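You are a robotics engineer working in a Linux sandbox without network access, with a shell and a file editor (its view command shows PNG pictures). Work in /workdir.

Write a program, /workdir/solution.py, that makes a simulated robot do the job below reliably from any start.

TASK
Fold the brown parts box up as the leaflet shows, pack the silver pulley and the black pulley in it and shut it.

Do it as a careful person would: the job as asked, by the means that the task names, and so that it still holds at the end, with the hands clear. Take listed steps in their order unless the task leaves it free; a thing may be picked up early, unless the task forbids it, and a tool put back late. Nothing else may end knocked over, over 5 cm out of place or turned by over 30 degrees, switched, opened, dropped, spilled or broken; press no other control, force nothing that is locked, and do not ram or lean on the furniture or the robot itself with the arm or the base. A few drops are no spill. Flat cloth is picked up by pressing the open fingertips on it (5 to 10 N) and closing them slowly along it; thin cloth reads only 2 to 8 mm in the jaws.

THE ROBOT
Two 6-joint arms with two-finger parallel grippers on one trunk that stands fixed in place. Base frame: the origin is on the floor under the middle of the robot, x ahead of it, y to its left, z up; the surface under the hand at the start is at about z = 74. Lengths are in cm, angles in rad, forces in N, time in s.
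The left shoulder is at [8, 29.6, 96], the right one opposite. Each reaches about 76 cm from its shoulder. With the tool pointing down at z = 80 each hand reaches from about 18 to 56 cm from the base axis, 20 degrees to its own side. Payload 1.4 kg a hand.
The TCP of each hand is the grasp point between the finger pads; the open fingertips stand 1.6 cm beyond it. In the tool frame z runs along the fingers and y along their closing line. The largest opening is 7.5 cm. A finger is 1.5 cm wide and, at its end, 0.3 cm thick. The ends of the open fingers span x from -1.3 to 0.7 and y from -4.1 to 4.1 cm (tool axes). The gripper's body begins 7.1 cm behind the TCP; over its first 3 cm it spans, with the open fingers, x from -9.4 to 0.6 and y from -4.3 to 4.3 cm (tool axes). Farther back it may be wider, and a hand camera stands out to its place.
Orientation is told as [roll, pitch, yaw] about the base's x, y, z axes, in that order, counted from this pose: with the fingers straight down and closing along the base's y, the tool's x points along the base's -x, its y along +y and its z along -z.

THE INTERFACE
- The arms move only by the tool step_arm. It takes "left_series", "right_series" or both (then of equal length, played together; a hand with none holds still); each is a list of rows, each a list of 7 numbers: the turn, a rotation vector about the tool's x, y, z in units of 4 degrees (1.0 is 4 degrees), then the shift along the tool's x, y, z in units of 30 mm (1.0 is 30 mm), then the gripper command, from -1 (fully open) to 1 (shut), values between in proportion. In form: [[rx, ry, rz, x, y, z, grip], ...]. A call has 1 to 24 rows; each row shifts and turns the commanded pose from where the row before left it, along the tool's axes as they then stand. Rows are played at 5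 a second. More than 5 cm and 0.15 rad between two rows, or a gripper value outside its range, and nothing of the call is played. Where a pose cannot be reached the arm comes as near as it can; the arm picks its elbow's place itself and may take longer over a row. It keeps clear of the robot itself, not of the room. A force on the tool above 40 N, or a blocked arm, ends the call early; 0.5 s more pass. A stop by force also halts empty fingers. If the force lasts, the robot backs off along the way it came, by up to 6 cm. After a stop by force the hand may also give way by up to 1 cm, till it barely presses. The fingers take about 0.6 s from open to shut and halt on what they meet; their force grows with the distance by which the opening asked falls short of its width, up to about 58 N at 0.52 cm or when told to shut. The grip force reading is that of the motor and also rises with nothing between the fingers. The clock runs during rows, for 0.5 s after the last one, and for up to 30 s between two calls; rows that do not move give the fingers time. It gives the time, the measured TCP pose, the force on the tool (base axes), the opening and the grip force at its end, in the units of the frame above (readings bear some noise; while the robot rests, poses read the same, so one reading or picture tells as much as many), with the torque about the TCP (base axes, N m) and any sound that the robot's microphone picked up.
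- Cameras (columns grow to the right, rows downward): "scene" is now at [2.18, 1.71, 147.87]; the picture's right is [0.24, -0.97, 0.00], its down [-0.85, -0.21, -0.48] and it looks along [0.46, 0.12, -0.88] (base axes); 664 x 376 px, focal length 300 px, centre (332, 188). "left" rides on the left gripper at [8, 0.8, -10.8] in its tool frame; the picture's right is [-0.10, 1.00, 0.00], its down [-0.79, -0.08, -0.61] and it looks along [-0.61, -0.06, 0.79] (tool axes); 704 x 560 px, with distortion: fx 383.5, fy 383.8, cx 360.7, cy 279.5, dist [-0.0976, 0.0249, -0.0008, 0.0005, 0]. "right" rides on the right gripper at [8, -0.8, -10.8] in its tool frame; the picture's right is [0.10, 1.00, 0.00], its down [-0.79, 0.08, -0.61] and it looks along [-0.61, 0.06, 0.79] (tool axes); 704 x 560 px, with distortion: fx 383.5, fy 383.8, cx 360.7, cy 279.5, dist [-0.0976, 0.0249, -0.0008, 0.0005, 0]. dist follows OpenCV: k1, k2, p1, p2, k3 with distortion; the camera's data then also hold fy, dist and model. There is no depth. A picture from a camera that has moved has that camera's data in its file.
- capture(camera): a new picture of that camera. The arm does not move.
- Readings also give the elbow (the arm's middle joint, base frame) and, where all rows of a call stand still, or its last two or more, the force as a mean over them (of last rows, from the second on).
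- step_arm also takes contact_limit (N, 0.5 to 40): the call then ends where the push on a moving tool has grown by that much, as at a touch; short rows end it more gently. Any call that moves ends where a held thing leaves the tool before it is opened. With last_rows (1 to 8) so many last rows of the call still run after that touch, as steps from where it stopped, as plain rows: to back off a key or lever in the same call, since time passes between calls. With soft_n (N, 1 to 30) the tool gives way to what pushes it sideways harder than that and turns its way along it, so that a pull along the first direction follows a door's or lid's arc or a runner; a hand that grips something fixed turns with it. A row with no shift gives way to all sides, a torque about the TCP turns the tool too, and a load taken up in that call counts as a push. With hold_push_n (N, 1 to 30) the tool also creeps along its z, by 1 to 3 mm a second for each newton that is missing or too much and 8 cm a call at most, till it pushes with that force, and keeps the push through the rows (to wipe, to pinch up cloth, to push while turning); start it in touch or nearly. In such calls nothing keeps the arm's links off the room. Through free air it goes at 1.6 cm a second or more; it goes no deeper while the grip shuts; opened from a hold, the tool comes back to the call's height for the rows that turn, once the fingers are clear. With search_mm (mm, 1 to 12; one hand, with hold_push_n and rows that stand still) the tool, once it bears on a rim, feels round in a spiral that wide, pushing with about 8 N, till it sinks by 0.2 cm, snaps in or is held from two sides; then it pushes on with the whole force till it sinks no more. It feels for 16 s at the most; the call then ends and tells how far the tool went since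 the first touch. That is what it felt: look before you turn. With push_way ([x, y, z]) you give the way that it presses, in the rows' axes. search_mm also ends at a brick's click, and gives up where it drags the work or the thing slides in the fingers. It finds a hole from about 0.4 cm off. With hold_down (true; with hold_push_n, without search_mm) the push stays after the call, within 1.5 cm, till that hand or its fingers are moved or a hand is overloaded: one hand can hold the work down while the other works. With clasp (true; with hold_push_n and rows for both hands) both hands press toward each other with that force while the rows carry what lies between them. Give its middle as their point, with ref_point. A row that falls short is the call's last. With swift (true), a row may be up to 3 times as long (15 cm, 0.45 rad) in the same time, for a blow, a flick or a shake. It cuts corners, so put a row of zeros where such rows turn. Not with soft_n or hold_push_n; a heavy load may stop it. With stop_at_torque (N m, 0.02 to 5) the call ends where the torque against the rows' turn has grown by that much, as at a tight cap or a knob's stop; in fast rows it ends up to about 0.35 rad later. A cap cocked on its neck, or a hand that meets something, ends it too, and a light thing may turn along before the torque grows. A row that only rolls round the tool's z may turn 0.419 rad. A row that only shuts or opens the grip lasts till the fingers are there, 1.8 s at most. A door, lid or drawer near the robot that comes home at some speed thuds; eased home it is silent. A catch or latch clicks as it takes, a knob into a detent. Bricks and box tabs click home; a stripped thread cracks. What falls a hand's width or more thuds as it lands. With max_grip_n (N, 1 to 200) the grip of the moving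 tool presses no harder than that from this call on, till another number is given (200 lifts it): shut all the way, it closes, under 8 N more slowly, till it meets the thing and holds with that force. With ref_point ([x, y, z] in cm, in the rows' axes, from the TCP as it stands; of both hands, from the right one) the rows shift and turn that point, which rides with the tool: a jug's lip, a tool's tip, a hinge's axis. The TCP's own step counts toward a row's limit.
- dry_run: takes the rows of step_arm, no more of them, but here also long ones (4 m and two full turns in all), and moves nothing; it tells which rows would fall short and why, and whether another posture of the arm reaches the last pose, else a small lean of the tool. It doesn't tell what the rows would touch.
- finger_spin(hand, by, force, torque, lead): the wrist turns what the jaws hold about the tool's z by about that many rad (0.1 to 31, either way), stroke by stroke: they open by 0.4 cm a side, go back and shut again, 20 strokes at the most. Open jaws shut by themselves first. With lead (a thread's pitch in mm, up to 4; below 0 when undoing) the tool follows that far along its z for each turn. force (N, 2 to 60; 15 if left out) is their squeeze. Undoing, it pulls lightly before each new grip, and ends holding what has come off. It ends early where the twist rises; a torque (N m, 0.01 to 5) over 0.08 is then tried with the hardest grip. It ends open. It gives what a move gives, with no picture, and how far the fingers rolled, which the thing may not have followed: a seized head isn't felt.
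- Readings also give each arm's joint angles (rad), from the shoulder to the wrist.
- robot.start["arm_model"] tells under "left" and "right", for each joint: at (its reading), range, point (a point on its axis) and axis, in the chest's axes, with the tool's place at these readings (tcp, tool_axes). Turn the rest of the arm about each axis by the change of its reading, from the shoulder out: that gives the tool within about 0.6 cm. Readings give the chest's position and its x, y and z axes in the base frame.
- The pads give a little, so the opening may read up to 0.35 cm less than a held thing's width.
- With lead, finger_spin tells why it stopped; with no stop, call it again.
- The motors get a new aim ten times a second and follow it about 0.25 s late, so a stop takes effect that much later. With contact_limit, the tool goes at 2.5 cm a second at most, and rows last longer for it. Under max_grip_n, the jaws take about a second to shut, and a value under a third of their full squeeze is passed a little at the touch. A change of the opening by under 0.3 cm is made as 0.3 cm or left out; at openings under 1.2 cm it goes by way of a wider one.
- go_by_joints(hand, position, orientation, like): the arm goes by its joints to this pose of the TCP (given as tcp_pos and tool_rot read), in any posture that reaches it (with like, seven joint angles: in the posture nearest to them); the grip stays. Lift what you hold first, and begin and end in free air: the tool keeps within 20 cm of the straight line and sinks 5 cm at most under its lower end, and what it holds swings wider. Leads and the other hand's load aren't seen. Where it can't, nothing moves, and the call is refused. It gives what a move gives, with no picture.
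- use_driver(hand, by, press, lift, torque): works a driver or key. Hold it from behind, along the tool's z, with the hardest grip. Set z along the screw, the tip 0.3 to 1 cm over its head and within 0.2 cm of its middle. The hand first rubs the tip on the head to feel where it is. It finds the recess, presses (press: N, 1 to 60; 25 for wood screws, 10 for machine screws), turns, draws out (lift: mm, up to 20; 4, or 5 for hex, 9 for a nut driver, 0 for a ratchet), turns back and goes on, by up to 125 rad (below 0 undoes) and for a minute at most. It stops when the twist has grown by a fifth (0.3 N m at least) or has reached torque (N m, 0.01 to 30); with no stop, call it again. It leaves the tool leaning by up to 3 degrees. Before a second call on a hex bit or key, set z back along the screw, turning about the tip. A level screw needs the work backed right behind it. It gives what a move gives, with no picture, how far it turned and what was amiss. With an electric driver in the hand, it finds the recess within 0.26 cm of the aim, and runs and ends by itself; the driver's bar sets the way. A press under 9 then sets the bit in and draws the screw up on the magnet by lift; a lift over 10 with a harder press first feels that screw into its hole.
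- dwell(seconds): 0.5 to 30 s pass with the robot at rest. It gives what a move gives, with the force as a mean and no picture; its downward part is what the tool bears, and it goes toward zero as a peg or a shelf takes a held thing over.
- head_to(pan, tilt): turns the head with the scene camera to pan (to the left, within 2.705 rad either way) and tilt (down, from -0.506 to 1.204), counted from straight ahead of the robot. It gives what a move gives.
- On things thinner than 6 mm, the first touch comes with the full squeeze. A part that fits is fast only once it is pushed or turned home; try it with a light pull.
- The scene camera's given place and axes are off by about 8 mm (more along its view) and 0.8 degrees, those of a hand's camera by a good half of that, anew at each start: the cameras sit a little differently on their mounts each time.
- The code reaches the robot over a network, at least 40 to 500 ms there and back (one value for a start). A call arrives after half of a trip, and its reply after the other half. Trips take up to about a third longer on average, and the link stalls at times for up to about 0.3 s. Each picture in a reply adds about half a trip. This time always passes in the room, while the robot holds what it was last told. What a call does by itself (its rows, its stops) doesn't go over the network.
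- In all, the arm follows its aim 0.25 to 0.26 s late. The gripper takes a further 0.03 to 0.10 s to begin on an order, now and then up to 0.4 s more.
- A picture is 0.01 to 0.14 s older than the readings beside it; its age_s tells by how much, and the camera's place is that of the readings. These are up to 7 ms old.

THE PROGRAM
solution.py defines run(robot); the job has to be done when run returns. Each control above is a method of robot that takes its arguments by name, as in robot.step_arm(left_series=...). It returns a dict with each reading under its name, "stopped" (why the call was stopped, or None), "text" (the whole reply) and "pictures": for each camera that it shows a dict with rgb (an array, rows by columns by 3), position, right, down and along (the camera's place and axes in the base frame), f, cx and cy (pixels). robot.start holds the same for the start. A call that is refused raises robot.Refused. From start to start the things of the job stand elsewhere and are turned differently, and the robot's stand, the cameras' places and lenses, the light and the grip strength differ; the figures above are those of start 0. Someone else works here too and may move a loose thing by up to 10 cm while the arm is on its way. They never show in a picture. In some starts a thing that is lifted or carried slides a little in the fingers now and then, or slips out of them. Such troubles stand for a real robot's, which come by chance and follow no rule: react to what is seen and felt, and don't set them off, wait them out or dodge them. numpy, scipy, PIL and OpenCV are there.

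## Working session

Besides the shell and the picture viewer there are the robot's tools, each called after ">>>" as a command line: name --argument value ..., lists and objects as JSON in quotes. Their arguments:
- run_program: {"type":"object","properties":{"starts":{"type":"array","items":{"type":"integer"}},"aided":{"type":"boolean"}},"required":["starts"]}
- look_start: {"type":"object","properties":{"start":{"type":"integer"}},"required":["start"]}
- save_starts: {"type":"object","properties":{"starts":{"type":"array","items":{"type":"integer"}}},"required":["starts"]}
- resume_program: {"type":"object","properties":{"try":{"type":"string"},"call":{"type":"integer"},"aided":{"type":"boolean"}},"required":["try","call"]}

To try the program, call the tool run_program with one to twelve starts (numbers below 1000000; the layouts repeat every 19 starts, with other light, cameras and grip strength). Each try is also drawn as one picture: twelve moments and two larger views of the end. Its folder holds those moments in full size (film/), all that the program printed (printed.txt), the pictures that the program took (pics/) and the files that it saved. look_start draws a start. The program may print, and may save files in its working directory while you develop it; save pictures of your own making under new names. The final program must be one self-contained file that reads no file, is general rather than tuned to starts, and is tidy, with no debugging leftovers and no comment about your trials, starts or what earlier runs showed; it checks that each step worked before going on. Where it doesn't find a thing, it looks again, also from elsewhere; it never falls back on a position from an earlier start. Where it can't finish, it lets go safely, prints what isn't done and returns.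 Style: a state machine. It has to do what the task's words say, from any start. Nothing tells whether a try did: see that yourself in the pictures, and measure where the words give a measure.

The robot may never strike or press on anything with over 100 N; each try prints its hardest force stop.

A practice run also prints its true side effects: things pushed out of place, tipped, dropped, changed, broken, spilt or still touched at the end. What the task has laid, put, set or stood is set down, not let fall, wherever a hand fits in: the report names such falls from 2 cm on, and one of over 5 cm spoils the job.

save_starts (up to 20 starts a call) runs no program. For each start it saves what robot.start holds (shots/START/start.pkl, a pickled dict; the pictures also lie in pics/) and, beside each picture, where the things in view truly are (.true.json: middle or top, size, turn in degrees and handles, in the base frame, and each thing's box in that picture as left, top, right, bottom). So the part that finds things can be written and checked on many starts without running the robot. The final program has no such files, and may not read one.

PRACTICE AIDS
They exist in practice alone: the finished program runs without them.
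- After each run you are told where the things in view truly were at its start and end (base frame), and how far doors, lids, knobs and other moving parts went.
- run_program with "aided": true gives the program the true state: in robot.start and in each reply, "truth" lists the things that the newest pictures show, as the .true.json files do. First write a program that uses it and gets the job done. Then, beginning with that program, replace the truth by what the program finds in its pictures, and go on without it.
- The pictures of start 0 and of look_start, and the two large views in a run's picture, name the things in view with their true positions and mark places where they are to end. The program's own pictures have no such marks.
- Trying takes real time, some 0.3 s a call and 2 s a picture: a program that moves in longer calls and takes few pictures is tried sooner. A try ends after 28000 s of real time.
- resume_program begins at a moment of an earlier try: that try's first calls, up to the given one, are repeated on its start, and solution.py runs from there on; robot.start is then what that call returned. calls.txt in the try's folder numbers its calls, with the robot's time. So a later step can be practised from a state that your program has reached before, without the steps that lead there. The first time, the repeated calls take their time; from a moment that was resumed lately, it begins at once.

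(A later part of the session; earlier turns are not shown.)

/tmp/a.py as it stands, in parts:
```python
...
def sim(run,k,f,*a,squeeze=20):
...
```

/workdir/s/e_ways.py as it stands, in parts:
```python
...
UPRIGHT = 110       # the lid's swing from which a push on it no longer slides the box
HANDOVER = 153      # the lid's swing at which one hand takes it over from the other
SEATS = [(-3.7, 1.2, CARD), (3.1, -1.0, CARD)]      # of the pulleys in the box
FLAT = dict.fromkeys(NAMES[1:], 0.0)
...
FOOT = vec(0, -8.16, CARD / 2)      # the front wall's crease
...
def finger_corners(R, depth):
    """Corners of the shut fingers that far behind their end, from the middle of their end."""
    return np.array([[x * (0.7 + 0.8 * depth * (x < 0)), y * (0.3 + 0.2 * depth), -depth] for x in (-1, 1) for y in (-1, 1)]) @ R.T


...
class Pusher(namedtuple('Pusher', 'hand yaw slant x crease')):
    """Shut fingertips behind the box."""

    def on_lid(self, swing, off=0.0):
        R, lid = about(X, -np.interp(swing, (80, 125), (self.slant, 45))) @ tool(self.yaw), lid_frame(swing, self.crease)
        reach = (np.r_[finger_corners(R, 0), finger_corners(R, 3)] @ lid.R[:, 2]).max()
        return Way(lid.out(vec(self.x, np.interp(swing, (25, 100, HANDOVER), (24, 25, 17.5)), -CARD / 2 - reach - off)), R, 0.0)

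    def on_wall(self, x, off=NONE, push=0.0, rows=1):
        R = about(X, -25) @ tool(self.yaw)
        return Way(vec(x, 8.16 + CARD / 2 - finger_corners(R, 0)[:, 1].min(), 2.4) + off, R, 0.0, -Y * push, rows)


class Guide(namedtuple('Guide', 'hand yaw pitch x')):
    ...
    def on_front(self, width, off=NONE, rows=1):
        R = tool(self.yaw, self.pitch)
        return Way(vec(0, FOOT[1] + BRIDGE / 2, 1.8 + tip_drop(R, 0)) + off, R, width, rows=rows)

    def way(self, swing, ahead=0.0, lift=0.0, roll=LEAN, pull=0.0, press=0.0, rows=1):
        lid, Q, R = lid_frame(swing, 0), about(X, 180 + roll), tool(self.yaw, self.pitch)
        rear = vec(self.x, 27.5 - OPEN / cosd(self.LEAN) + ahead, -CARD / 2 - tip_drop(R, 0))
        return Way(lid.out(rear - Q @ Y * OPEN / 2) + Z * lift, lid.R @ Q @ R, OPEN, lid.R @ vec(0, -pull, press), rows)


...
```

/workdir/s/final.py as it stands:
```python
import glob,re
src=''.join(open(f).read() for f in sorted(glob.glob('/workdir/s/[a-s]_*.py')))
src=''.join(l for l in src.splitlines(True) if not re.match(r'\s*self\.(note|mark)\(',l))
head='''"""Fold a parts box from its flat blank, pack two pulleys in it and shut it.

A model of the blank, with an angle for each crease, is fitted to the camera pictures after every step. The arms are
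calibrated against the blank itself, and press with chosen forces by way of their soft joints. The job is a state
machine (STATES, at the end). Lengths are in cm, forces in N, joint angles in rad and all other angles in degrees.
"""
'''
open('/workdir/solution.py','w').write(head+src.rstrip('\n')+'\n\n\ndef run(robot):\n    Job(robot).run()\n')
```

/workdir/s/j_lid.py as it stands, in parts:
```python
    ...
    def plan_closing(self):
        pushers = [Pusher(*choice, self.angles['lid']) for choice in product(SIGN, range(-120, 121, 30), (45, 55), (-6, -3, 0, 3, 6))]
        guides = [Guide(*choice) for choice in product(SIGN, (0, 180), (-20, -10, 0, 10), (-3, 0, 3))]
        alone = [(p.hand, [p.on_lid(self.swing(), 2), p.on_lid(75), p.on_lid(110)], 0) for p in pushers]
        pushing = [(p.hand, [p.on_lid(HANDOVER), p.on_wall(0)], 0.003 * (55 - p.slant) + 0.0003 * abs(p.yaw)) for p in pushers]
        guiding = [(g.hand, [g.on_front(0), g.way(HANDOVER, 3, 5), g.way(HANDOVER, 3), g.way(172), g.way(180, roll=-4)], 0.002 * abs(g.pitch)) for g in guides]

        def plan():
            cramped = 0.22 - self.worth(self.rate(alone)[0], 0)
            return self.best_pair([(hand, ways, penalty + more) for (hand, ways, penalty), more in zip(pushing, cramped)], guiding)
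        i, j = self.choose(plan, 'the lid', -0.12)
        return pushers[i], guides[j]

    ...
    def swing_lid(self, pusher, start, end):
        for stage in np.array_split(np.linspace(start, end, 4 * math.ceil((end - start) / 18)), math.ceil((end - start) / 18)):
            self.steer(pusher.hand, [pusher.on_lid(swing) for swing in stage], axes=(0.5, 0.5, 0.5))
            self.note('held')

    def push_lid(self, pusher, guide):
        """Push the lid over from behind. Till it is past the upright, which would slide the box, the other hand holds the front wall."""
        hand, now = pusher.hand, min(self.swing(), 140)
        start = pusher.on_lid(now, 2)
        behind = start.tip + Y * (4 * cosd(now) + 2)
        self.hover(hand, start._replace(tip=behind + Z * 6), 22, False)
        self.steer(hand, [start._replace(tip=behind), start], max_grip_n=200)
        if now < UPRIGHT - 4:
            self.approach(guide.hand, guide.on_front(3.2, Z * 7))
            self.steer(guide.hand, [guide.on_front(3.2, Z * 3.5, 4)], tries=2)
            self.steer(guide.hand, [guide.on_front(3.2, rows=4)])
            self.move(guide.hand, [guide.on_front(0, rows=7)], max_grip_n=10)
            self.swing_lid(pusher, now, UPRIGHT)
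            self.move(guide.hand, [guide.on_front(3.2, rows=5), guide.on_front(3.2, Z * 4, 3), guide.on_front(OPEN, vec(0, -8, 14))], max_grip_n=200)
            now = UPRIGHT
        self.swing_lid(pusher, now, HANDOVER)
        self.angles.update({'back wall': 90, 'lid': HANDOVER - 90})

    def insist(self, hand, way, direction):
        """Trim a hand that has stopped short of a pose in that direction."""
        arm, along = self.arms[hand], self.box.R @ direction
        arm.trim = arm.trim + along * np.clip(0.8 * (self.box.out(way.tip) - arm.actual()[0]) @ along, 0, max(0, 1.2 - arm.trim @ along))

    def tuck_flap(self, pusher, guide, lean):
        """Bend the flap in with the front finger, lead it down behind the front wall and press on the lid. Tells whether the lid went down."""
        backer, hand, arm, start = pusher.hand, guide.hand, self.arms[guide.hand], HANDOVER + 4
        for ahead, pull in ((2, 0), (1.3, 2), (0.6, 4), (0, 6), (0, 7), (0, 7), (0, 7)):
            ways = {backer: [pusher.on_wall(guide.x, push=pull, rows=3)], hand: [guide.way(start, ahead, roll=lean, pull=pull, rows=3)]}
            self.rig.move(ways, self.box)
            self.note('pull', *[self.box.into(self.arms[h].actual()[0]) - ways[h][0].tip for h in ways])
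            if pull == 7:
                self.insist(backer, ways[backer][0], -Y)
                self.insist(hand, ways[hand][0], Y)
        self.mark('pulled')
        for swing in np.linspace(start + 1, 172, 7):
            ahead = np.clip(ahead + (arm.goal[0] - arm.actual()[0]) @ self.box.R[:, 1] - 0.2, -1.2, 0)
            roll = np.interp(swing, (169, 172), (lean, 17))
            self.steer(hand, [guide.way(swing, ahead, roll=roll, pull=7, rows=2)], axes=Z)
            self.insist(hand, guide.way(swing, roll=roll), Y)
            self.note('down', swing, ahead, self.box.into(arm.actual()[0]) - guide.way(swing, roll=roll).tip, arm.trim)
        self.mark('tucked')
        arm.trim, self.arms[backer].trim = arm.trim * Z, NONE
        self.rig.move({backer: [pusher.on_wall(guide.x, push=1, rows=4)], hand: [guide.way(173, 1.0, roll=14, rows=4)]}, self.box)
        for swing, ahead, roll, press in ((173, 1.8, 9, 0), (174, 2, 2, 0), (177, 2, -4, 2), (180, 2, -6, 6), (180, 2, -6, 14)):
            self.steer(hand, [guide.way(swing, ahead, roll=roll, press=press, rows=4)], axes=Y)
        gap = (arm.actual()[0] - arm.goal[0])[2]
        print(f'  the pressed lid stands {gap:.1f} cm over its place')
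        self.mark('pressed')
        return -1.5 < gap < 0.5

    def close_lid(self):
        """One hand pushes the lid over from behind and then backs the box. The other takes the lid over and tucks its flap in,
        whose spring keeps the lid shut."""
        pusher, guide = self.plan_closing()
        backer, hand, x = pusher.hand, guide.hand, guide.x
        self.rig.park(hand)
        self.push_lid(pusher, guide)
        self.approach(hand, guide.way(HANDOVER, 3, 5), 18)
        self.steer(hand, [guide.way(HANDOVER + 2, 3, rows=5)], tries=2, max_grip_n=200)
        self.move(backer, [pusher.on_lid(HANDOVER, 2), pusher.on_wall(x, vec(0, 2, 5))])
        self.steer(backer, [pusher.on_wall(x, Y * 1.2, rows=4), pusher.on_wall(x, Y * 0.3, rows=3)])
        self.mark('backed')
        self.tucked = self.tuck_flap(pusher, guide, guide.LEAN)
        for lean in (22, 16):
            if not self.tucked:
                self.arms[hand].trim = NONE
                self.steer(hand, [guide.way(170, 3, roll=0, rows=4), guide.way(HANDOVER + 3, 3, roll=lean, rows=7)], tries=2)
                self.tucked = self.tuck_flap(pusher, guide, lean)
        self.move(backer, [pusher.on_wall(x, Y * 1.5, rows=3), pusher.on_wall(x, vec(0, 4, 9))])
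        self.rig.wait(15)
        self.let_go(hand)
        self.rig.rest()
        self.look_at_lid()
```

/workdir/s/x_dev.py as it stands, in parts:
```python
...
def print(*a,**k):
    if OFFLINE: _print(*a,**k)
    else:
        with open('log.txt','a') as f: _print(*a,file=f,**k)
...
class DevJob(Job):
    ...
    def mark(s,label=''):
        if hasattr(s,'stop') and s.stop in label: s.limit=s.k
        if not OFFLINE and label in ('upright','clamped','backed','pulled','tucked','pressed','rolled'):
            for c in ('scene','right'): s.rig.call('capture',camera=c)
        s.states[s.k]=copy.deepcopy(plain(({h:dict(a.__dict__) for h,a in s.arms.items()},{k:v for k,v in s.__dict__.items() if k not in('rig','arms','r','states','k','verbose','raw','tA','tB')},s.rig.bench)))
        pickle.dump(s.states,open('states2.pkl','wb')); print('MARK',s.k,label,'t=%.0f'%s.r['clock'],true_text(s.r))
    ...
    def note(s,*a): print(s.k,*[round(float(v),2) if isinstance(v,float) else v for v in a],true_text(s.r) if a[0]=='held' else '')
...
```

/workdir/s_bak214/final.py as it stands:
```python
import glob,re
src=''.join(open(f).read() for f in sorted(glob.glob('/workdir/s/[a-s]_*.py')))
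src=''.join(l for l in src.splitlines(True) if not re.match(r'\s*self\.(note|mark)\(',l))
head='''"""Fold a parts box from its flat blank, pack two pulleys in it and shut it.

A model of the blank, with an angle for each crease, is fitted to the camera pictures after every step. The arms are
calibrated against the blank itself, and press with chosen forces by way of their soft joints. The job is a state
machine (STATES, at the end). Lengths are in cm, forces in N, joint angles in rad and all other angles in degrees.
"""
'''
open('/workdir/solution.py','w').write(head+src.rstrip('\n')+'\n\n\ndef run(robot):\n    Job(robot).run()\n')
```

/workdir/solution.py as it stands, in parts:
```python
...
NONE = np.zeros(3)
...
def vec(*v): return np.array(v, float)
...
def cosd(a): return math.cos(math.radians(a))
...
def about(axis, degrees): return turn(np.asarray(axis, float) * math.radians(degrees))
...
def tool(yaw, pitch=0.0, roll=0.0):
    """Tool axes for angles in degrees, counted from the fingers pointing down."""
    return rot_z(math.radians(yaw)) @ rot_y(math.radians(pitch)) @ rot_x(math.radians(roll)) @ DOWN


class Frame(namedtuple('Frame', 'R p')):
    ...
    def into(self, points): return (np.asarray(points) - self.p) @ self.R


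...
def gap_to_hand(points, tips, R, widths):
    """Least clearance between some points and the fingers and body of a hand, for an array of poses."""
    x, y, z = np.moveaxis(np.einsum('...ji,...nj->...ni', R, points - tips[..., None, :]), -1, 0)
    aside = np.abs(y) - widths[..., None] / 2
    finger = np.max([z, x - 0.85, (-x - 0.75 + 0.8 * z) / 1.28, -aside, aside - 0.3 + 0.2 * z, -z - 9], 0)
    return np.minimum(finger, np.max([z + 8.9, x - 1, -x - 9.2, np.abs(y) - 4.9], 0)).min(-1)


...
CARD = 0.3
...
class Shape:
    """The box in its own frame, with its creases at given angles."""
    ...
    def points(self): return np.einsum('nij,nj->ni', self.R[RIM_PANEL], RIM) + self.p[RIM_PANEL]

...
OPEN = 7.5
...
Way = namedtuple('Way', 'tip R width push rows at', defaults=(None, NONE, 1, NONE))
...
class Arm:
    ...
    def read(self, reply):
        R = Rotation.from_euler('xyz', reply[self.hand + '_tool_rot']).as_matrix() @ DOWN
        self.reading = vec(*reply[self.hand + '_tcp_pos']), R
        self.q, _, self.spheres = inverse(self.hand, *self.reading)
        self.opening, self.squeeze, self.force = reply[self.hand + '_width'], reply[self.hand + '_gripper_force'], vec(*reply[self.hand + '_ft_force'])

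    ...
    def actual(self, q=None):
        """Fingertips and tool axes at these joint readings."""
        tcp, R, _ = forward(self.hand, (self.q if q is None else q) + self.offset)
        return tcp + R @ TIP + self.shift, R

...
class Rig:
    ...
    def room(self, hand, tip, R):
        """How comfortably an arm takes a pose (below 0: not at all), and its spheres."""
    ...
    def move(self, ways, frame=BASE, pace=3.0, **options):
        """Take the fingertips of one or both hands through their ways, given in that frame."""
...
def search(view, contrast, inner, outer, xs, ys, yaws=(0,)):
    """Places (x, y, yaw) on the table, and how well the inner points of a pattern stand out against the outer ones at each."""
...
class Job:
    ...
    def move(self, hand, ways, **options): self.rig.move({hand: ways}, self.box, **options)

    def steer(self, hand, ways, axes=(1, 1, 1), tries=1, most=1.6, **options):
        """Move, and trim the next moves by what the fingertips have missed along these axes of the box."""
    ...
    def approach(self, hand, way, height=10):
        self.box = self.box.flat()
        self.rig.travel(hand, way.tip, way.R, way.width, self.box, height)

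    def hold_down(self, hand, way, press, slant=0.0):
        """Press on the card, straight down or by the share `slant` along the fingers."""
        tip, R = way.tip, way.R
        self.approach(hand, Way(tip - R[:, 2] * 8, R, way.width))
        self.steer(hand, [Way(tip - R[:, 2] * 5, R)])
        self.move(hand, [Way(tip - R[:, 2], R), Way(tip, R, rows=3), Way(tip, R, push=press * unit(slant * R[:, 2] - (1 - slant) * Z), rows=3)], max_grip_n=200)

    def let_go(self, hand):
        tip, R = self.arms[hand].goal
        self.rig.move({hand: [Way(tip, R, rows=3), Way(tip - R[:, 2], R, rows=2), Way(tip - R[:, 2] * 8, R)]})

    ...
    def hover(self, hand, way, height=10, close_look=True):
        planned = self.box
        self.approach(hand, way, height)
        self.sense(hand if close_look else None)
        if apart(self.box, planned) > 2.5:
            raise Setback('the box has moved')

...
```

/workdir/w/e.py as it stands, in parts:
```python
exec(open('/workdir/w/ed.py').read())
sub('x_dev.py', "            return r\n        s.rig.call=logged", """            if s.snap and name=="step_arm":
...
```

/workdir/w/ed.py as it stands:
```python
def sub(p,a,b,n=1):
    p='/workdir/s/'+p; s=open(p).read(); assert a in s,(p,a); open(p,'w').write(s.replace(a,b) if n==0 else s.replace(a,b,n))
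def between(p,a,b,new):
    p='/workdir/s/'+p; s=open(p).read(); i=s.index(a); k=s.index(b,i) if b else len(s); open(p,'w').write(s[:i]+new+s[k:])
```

View /workdir/w/a.png

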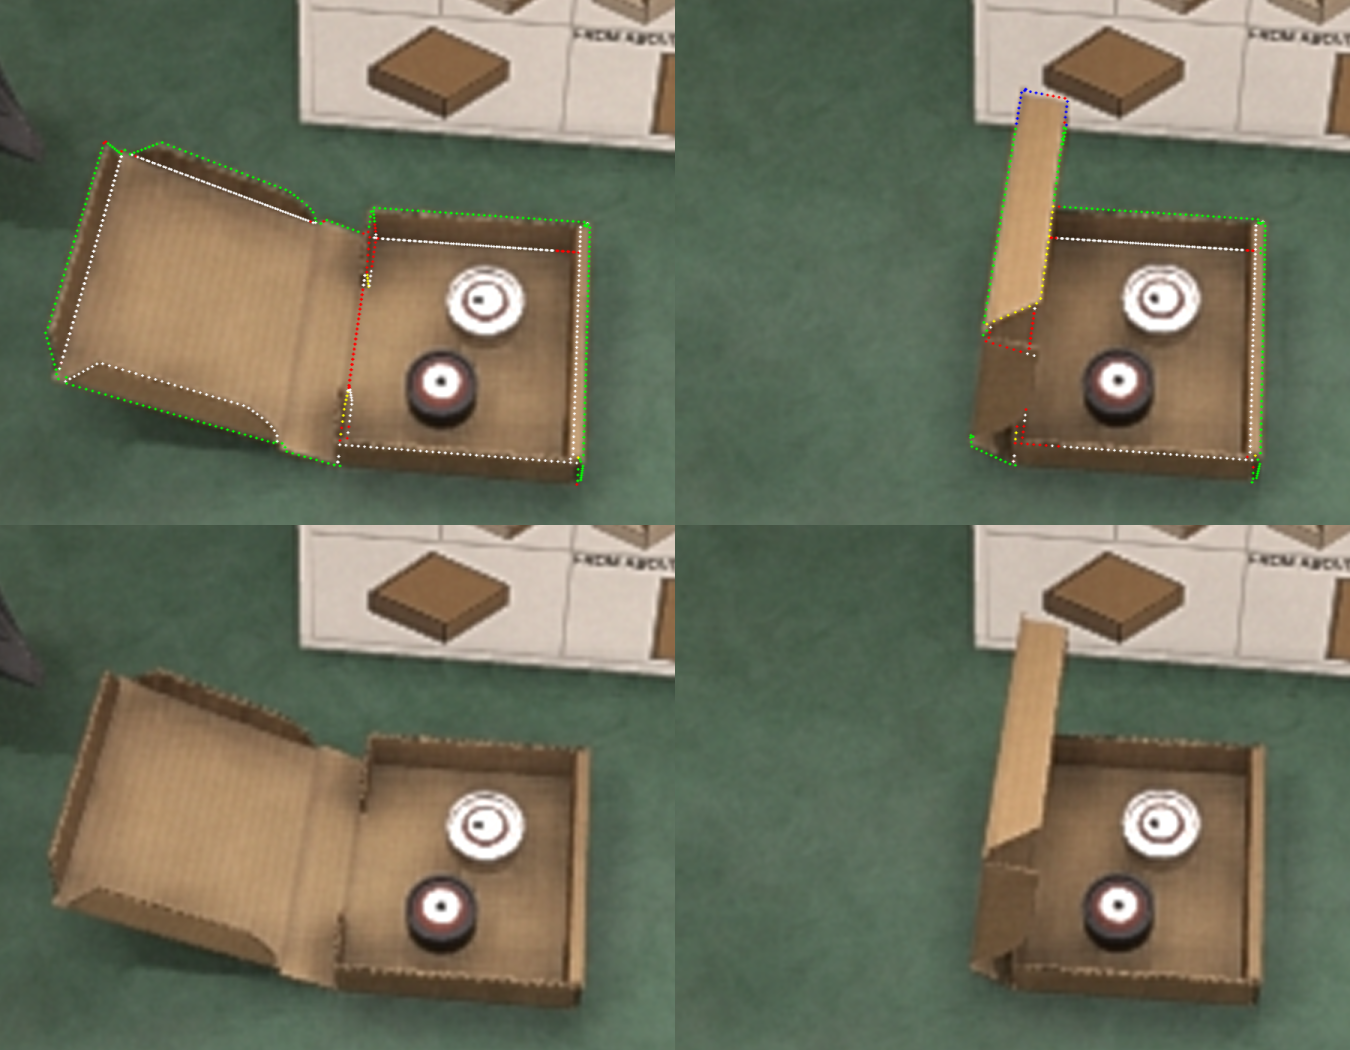

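```bash
cd /workdir; cp solution.py w/solution_214.py; python3 - <<'E'
exec(open('/workdir/w/ed.py').read())
sub('e_ways.py',"SEATS = [","SUNK = -0.3         # how far over the level of the walls a pressed lid may stand when its flap is in\nSEATS = [")
sub('e_ways.py','''    """Shut fingertips behind the box."""

''','''    """Shut fingertips behind the box. A lid whose crease has been bent before is pushed low, so that the back wall still rises first."""

    @property
    def creased(self): return self.crease > 25

''')
sub('e_ways.py',"""        return Way(lid.out(vec(self.x, np.interp(swing, (25, 100, HANDOVER), (24, 25, 17.5)), -CARD / 2 - reach - off)), R, 0.0)
""","""        along = 16.3 if self.creased else np.interp(swing, (25, 100, HANDOVER), (24, 25, 17.5))
        return Way(lid.out(vec(self.x, along, -CARD / 2 - reach - off)), R, 0.0)
""")
sub('e_ways.py',"""    def way(self, swing, ahead=0.0, lift=0.0, roll=LEAN,""","""    def before_front(self, x):
        R = about(X, 35) @ tool(self.yaw, self.pitch)
        return Way(vec(x, FOOT[1] - CARD / 2 - finger_corners(R, 0)[:, 1].max(), 2.2), R, 0.0)

    def way(self, swing, ahead=0.0, lift=0.0, roll=LEAN,""")
sub('j_lid.py',"Pusher(*choice, self.angles['lid'])","Pusher(*choice, min(self.angles['lid'], 55))")
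sub('j_lid.py',"p.on_lid(75), p.on_lid(110)]","p.on_lid(max(75, self.swing())), p.on_lid(110)]")
sub('j_lid.py',"""        guiding = [(g.hand, [g.on_front(0), g.way(HANDOVER, 3, 5), g.way(HANDOVER, 3), g.way(172), g.way(180, roll=-4)], 0.002 * abs(g.pitch)) for g in guides]
""","""        guiding = [(g.hand, [g.before_front(0) if pushers[0].creased else g.on_front(0), g.way(HANDOVER, 3, 5), g.way(HANDOVER, 3), g.way(172), g.way(180, roll=-4)],
                    0.002 * abs(g.pitch)) for g in guides]
""")
between('j_lid.py','    def push_lid(','    def insist(','''    def push_lid(self, pusher, guide):
        """Push the lid over from behind. Till it is past the upright, which would slide the box, the other hand holds the front wall.
        A lid that has sprung open again may drag its wings over the ears, so then that hand stays before the wall all the way."""
        hand, now, clear = pusher.hand, min(self.swing(), 140), guide.on_front(OPEN, vec(0, -8, 14))
        start = pusher.on_lid(now, 2)
        behind = start.tip + Y * (4 * cosd(now) + 2)
        self.hover(hand, start._replace(tip=behind + Z * 6), 22, False)
        self.steer(hand, [start._replace(tip=behind), start], max_grip_n=200)
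        if pusher.creased:
            self.hold_down(guide.hand, guide.before_front(pusher.x), 2, 1)
        elif now < UPRIGHT - 4:
            self.approach(guide.hand, guide.on_front(3.2, Z * 7))
            self.steer(guide.hand, [guide.on_front(3.2, Z * 3.5, 4)], tries=2)
            self.steer(guide.hand, [guide.on_front(3.2, rows=4)])
            self.move(guide.hand, [guide.on_front(0, rows=7)], max_grip_n=10)
            self.swing_lid(pusher, now, UPRIGHT)
            self.move(guide.hand, [guide.on_front(3.2, rows=5), guide.on_front(3.2, Z * 4, 3), clear], max_grip_n=200)
            now = UPRIGHT
        self.swing_lid(pusher, now, HANDOVER)
        if pusher.creased:
            self.let_go(guide.hand)
            self.move(guide.hand, [clear])
        self.angles.update({'back wall': 90, 'lid': HANDOVER - 90})

''')
between('j_lid.py','    def tuck_flap(','    def close_lid(','''    def tuck_flap(self, pusher, guide, lean, force):
        """Bend the flap in with the front finger and lead it down behind the front wall."""
        backer, hand, arm, start = pusher.hand, guide.hand, self.arms[guide.hand], HANDOVER + 4
        for ahead, pull in ((2, 0), (1.3, 2), (0.6, 4), (0, 6), (0, force), (0, force), (0, force)):
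            ways = {backer: [pusher.on_wall(guide.x, push=pull, rows=3)], hand: [guide.way(start, ahead, roll=lean, pull=pull, rows=3)]}
            self.rig.move(ways, self.box)
            self.note('pull', *[self.box.into(self.arms[h].actual()[0]) - ways[h][0].tip for h in ways])
            if pull == force:
                self.insist(backer, ways[backer][0], -Y)
                self.insist(hand, ways[hand][0], Y)
        self.mark('pulled')
        for swing in np.linspace(start + 1, 172, 7):
            ahead = np.clip(ahead + (arm.goal[0] - arm.actual()[0]) @ self.box.R[:, 1] - 0.2, -1.2, 0)
            roll = np.interp(swing, (169, 172), (lean, 17))
            self.steer(hand, [guide.way(swing, ahead, roll=roll, pull=force, rows=2)], axes=Z)
            self.insist(hand, guide.way(swing, roll=roll), Y)
            self.note('down', swing, ahead, self.box.into(arm.actual()[0]) - guide.way(swing, roll=roll).tip, arm.trim)
        self.mark('tucked')
        arm.trim, self.arms[backer].trim = arm.trim * Z, NONE
        self.rig.move({backer: [pusher.on_wall(guide.x, push=1, rows=4)], hand: [guide.way(173, 1.0, roll=14, rows=4)]}, self.box)

    def press_lid(self, pusher, guide):
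        """Press the lid down, harder where it stalls just short of its place. Tells whether it has sunk in between the walls."""
        hand, arm = guide.hand, self.arms[guide.hand]

        def gap(): return (arm.actual()[0] - arm.goal[0])[2]
        for swing, ahead, roll, press in ((173, 1.8, 9, 0), (174, 2, 2, 0), (177, 2, -4, 2), (180, 2, -6, 6), (180, 2, -6, 14)):
            self.steer(hand, [guide.way(swing, ahead, roll=roll, press=press, rows=4)], axes=Y)
        if SUNK <= gap() < 0.9:
            for push, press in ((6, 21), (1, 14)):
                self.rig.move({pusher.hand: [pusher.on_wall(guide.x, push=push, rows=6)], hand: [guide.way(180, 2, roll=-6, press=press, rows=6)]}, self.box)
        print(f'  the pressed lid stands {gap():.1f} cm over its place')
        self.mark('pressed')
        return -1.5 < gap() < SUNK

''')
sub('j_lid.py',"""        self.tucked = self.tuck_flap(pusher, guide, guide.LEAN)
        for lean in (22, 16):
            if not self.tucked:
                self.arms[hand].trim = NONE
                self.steer(hand, [guide.way(170, 3, roll=0, rows=4), guide.way(HANDOVER + 3, 3, roll=lean, rows=7)], tries=2)
                self.tucked = self.tuck_flap(pusher, guide, lean)
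""","""        for again, (lean, force) in enumerate(((guide.LEAN, 7), (guide.LEAN, 9), (22, 7), (16, 9))):
            if again:
                self.arms[hand].trim = NONE
                self.steer(hand, [guide.way(170, 3, roll=0, rows=4), guide.way(HANDOVER + 3, 3, roll=lean, rows=7)], tries=2)
            self.tuck_flap(pusher, guide, lean, force)
            self.tucked = self.press_lid(pusher, guide)
            if self.tucked:
                break
""")
E
cat w/ed.py; grep -n "^    def " s/j_lid.py; grep -h "MARK.*shut the lid" runs/213_*/log.txt runs/212_*/log.txt | cut -c1-60
cat > /tmp/d.py <<'E'
exec(open('/tmp/a.py').read().split("j=sim(")[0])
DevJob.mark=lambda *a:None; DevJob.note=lambda s,*a: print('  note',a) if a[0] in('worth','relocate') else None
import re
job0=job
for run in ('213_start111','213_start66','213_start58','212_start81'):
    k=int(re.search(r'MARK (\d+) > shut the lid',open(f'/workdir/runs/{run}/log.txt').read()).group(1))
    for st in (None,(49,51),(32,71)):
        def job(run,k):
            j=job0(run,k)
            if st: j.angles.update({'back wall':st[0],'lid':st[1],'flap':64})
            pc=j.plan_closing
            def p():
                r=pc(); print('  ',r); j.plan=r; return r
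            j.plan_closing=p; j.look_at_lid=lambda:None
            return j
        print(run,st)
        try: j=sim(run,k,'close_lid',squeeze=0)
        except Setback as e: print('setback',e); continue
        p,g=j.plan
        if st:
            out=[]
            for sw in (100,115,130,145,153):
                back=np.clip(sw-p.crease,0,90); pts=Shape({**j.angles,'back wall':back,'lid':sw-back}).points(); pts=pts[pts[:,2]>4.6]
                w=g.before_front(p.x); out.append(round(float(gap_to_hand(pts,w.tip[None],w.R[None],np.zeros(1))[0]),1))
            w=g.before_front(p.x); print('   stop: gap to lid',out,'room',j.rig.room(g.hand,j.box.out(np.array([w.tip,w.tip-8*w.R[:,2]])),np.array([j.box.R@w.R]*2))[0])
E
timeout 400 python3 /tmp/d.py 2>&1 | grep -v "pressed lid" | cut -c1-200
```

```text
def sub(p,a,b,n=1):
    p='/workdir/s/'+p; s=open(p).read(); assert a in s,(p,a); open(p,'w').write(s.replace(a,b) if n==0 else s.replace(a,b,n))
def between(p,a,b,new):
    p='/workdir/s/'+p; s=open(p).read(); i=s.index(a); k=s.index(b,i) if b else len(s); open(p,'w').write(s[:i]+new+s[k:])
3:    def swing(self): return self.angles['back wall'] + self.angles['lid']
5:    def raise_back(self):
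36:    def plan_closing(self):
50:    def look_at_lid(self):
60:    def swing_lid(self, pusher, start, end):
65:    def push_lid(self, pusher, guide):
89:    def insist(self, hand, way, direction):
94:    def tuck_flap(self, pusher, guide, lean, force):
115:    def press_lid(self, pusher, guide):
129:    def close_lid(self):
MARK 1455 > shut the lid t=3619  BNone
MARK 1413 > shut the lid t=3517  BNone
MARK 1241 > shut the lid t=3180  BNone
MARK 1122 > shut the lid t=2863  BNone
MARK 1038 > shut the lid t=2475  BNone
MARK 1157 > shut the lid t=2733  BNone
MARK 971 > shut the lid t=2484  BNone
213_start111 None
  note ('relocate', 'the lid', -0.1469900822361375, None, -0.10699008223613748)
  note ('worth', 'the lid', -0.1469900822361375)
   (Pusher(hand='left', yaw=60, slant=55, x=-6, crease=np.float64(0.296691768630677)), Guide(hand='right', yaw=0, pitch=-10, x=3))
close_lid () calls 115 least gap 5.95 0.9s
213_start111 (49, 51)
  note ('relocate', 'the lid', -0.12569901853467605, None, -0.08569901853467604)
  note ('worth', 'the lid', -0.12569901853467605)
   (Pusher(hand='left', yaw=30, slant=55, x=6, crease=51), Guide(hand='right', yaw=0, pitch=0, x=-3))
close_lid () calls 110 least gap 4.65 0.7s
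   stop: gap to lid [11.6, 9.5, 6.1, 2.3, 3.0] room [0.37 0.66]
213_start111 (32, 71)
  note ('relocate', 'the lid', -0.12569901853467605, None, -0.08569901853467604)
  note ('worth', 'the lid', -0.12569901853467605)
   (Pusher(hand='left', yaw=30, slant=55, x=6, crease=55), Guide(hand='right', yaw=0, pitch=0, x=-3))
close_lid () calls 110 least gap 4.65 0.7s
   stop: gap to lid [11.7, 9.6, 6.3, 2.3, 3.0] room [0.37 0.66]
213_start66 None
  note ('worth', 'the lid', -0.017979571245286062)
   (Pusher(hand='left', yaw=0, slant=55, x=6, crease=np.float64(-0.871030715674497)), Guide(hand='right', yaw=0, pitch=-20, x=-3))
close_lid () calls 115 least gap 1.24 0.8s
213_start66 (49, 51)
  note ('worth', 'the lid', -0.017979571245286062)
   (Pusher(hand='left', yaw=0, slant=55, x=3, crease=51), Guide(hand='right', yaw=0, pitch=-20, x=-3))
close_lid () calls 110 least gap 1.24 0.7s
   stop: gap to lid [11.0, 9.7, 6.2, 1.6, 2.3] room [0.61 0.67]
213_start66 (32, 71)
  note ('worth', 'the lid', -0.017979571245286062)
   (Pusher(hand='left', yaw=0, slant=55, x=3, crease=55), Guide(hand='right', yaw=0, pitch=-20, x=-3))
close_lid () calls 110 least gap 1.24 0.8s
   stop: gap to lid [11.1, 9.8, 6.4, 1.6, 2.3] room [0.61 0.67]
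213_start58 None
  note ('worth', 'the lid', -0.03895840535597603)
   (Pusher(hand='left', yaw=0, slant=45, x=6, crease=np.float64(-0.3155459678429597)), Guide(hand='right', yaw=0, pitch=-20, x=-3))
close_lid () calls 115 least gap 1.20 0.8s
213_start58 (49, 51)
  note ('worth', 'the lid', 0.011995664562813348)
   (Pusher(hand='left', yaw=0, slant=55, x=3, crease=51), Guide(hand='right', yaw=0, pitch=-20, x=-3))
close_lid () calls 110 least gap 1.20 0.7s
   stop: gap to lid [11.2, 9.7, 6.2, 1.6, 2.3] room [0.61 0.64]
213_start58 (32, 71)
  note ('worth', 'the lid', 0.011995664562813348)
   (Pusher(hand='left', yaw=0, slant=55, x=3, crease=55), Guide(hand='right', yaw=0, pitch=-20, x=-3))
close_lid () calls 110 least gap 1.20 0.7s
   stop: gap to lid [11.2, 9.8, 6.4, 1.6, 2.3] room [0.61 0.64]
212_start81 None
  note ('worth', 'the lid', 0.09324000074904498)
   (Pusher(hand='left', yaw=0, slant=45, x=6, crease=np.float64(-0.14610312149735136)), Guide(hand='right', yaw=0, pitch=-20, x=-3))
close_lid () calls 115 least gap 1.20 0.8s
212_start81 (49, 51)
  note ('worth', 'the lid', 0.12324000074904498)
   (Pusher(hand='left', yaw=0, slant=55, x=3, crease=51), Guide(hand='right', yaw=0, pitch=-20, x=-3))
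close_lid () calls 110 least gap 1.20 0.7s
   stop: gap to lid [11.0, 9.6, 6.2, 1.6, 2.3] room [0.61 0.55]
212_start81 (32, 71)
  note ('worth', 'the lid', 0.12324000074904498)
   (Pusher(hand='left', yaw=0, slant=55, x=3, crease=55), Guide(hand='right', yaw=0, pitch=-20, x=-3))
close_lid () calls 110 least gap 1.20 0.7s
   stop: gap to lid [11.1, 9.7, 6.4, 1.6, 2.3] room [0.61 0.55]
```

```bash
cd /workdir; python3 - <<'E'
exec(open('/workdir/w/ed.py').read())
sub('e_ways.py',"# how far over the level of the walls a pressed lid may stand when its flap is in","# greatest height over the walls of a pressed lid whose flap is in")
E
rm -rf s_bak215; cp -r s s_bak215; python3 s/final.py; cp solution.py w/solution_215.py; python3 - <<'E'
import ast,builtins
src=open('/workdir/solution.py').read(); t=ast.parse(src); ns={}; exec(src,ns)
names={n.id for n in ast.walk(t) if isinstance(n,ast.Name) and isinstance(n.ctx,ast.Load)}
stored={n.id for n in ast.walk(t) if isinstance(n,ast.Name) and isinstance(n.ctx,ast.Store)}|{n.name for n in ast.walk(t) if isinstance(n,(ast.FunctionDef,ast.ClassDef))}|{a.arg for n in ast.walk(t) if isinstance(n,ast.arguments) for a in n.args+n.kwonlyargs+[x for x in (n.vararg,n.kwarg) if x]}|{n.name for n in ast.walk(t) if isinstance(n,ast.ExceptHandler) and n.name}
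print('undefined',names-stored-set(ns)-set(dir(builtins)))
print('self attrs',{n.attr for c in t.body if isinstance(c,ast.ClassDef) and c.name=='Job' for n in ast.walk(c) if isinstance(n,ast.Attribute) and isinstance(n.value,ast.Name) and n.value.id=='self'}-set(dir(ns['Job'])))
E
grep -cE "note\(|mark\(|true_text|pickle|imwrite" solution.py; diff w/solution_214.py solution.py | grep -c '^>'; sed -n '/def close_lid/,/the states/p' solution.py
```

```text
undefined set()
self attrs {'tried', 'rig', 'seats', 'scene', 'home', 'box', 'load', 'angles', 'arms', 'tucked'}
0
47
    def close_lid(self):
        """One hand pushes the lid over from behind and then backs the box. The other takes the lid over and tucks its flap in,
        whose spring keeps the lid shut."""
        pusher, guide = self.plan_closing()
        backer, hand, x = pusher.hand, guide.hand, guide.x
        self.rig.park(hand)
        self.push_lid(pusher, guide)
        self.approach(hand, guide.way(HANDOVER, 3, 5), 18)
        self.steer(hand, [guide.way(HANDOVER + 2, 3, rows=5)], tries=2, max_grip_n=200)
        self.move(backer, [pusher.on_lid(HANDOVER, 2), pusher.on_wall(x, vec(0, 2, 5))])
        self.steer(backer, [pusher.on_wall(x, Y * 1.2, rows=4), pusher.on_wall(x, Y * 0.3, rows=3)])
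        for again, (lean, force) in enumerate(((guide.LEAN, 7), (guide.LEAN, 9), (22, 7), (16, 9))):
            if again:
                self.arms[hand].trim = NONE
                self.steer(hand, [guide.way(170, 3, roll=0, rows=4), guide.way(HANDOVER + 3, 3, roll=lean, rows=7)], tries=2)
            self.tuck_flap(pusher, guide, lean, force)
            self.tucked = self.press_lid(pusher, guide)
            if self.tucked:
                break
        self.move(backer, [pusher.on_wall(x, Y * 1.5, rows=3), pusher.on_wall(x, vec(0, 4, 9))])
        self.rig.wait(15)
        self.let_go(hand)
        self.rig.rest()
        self.look_at_lid()

    # ---- the states
```

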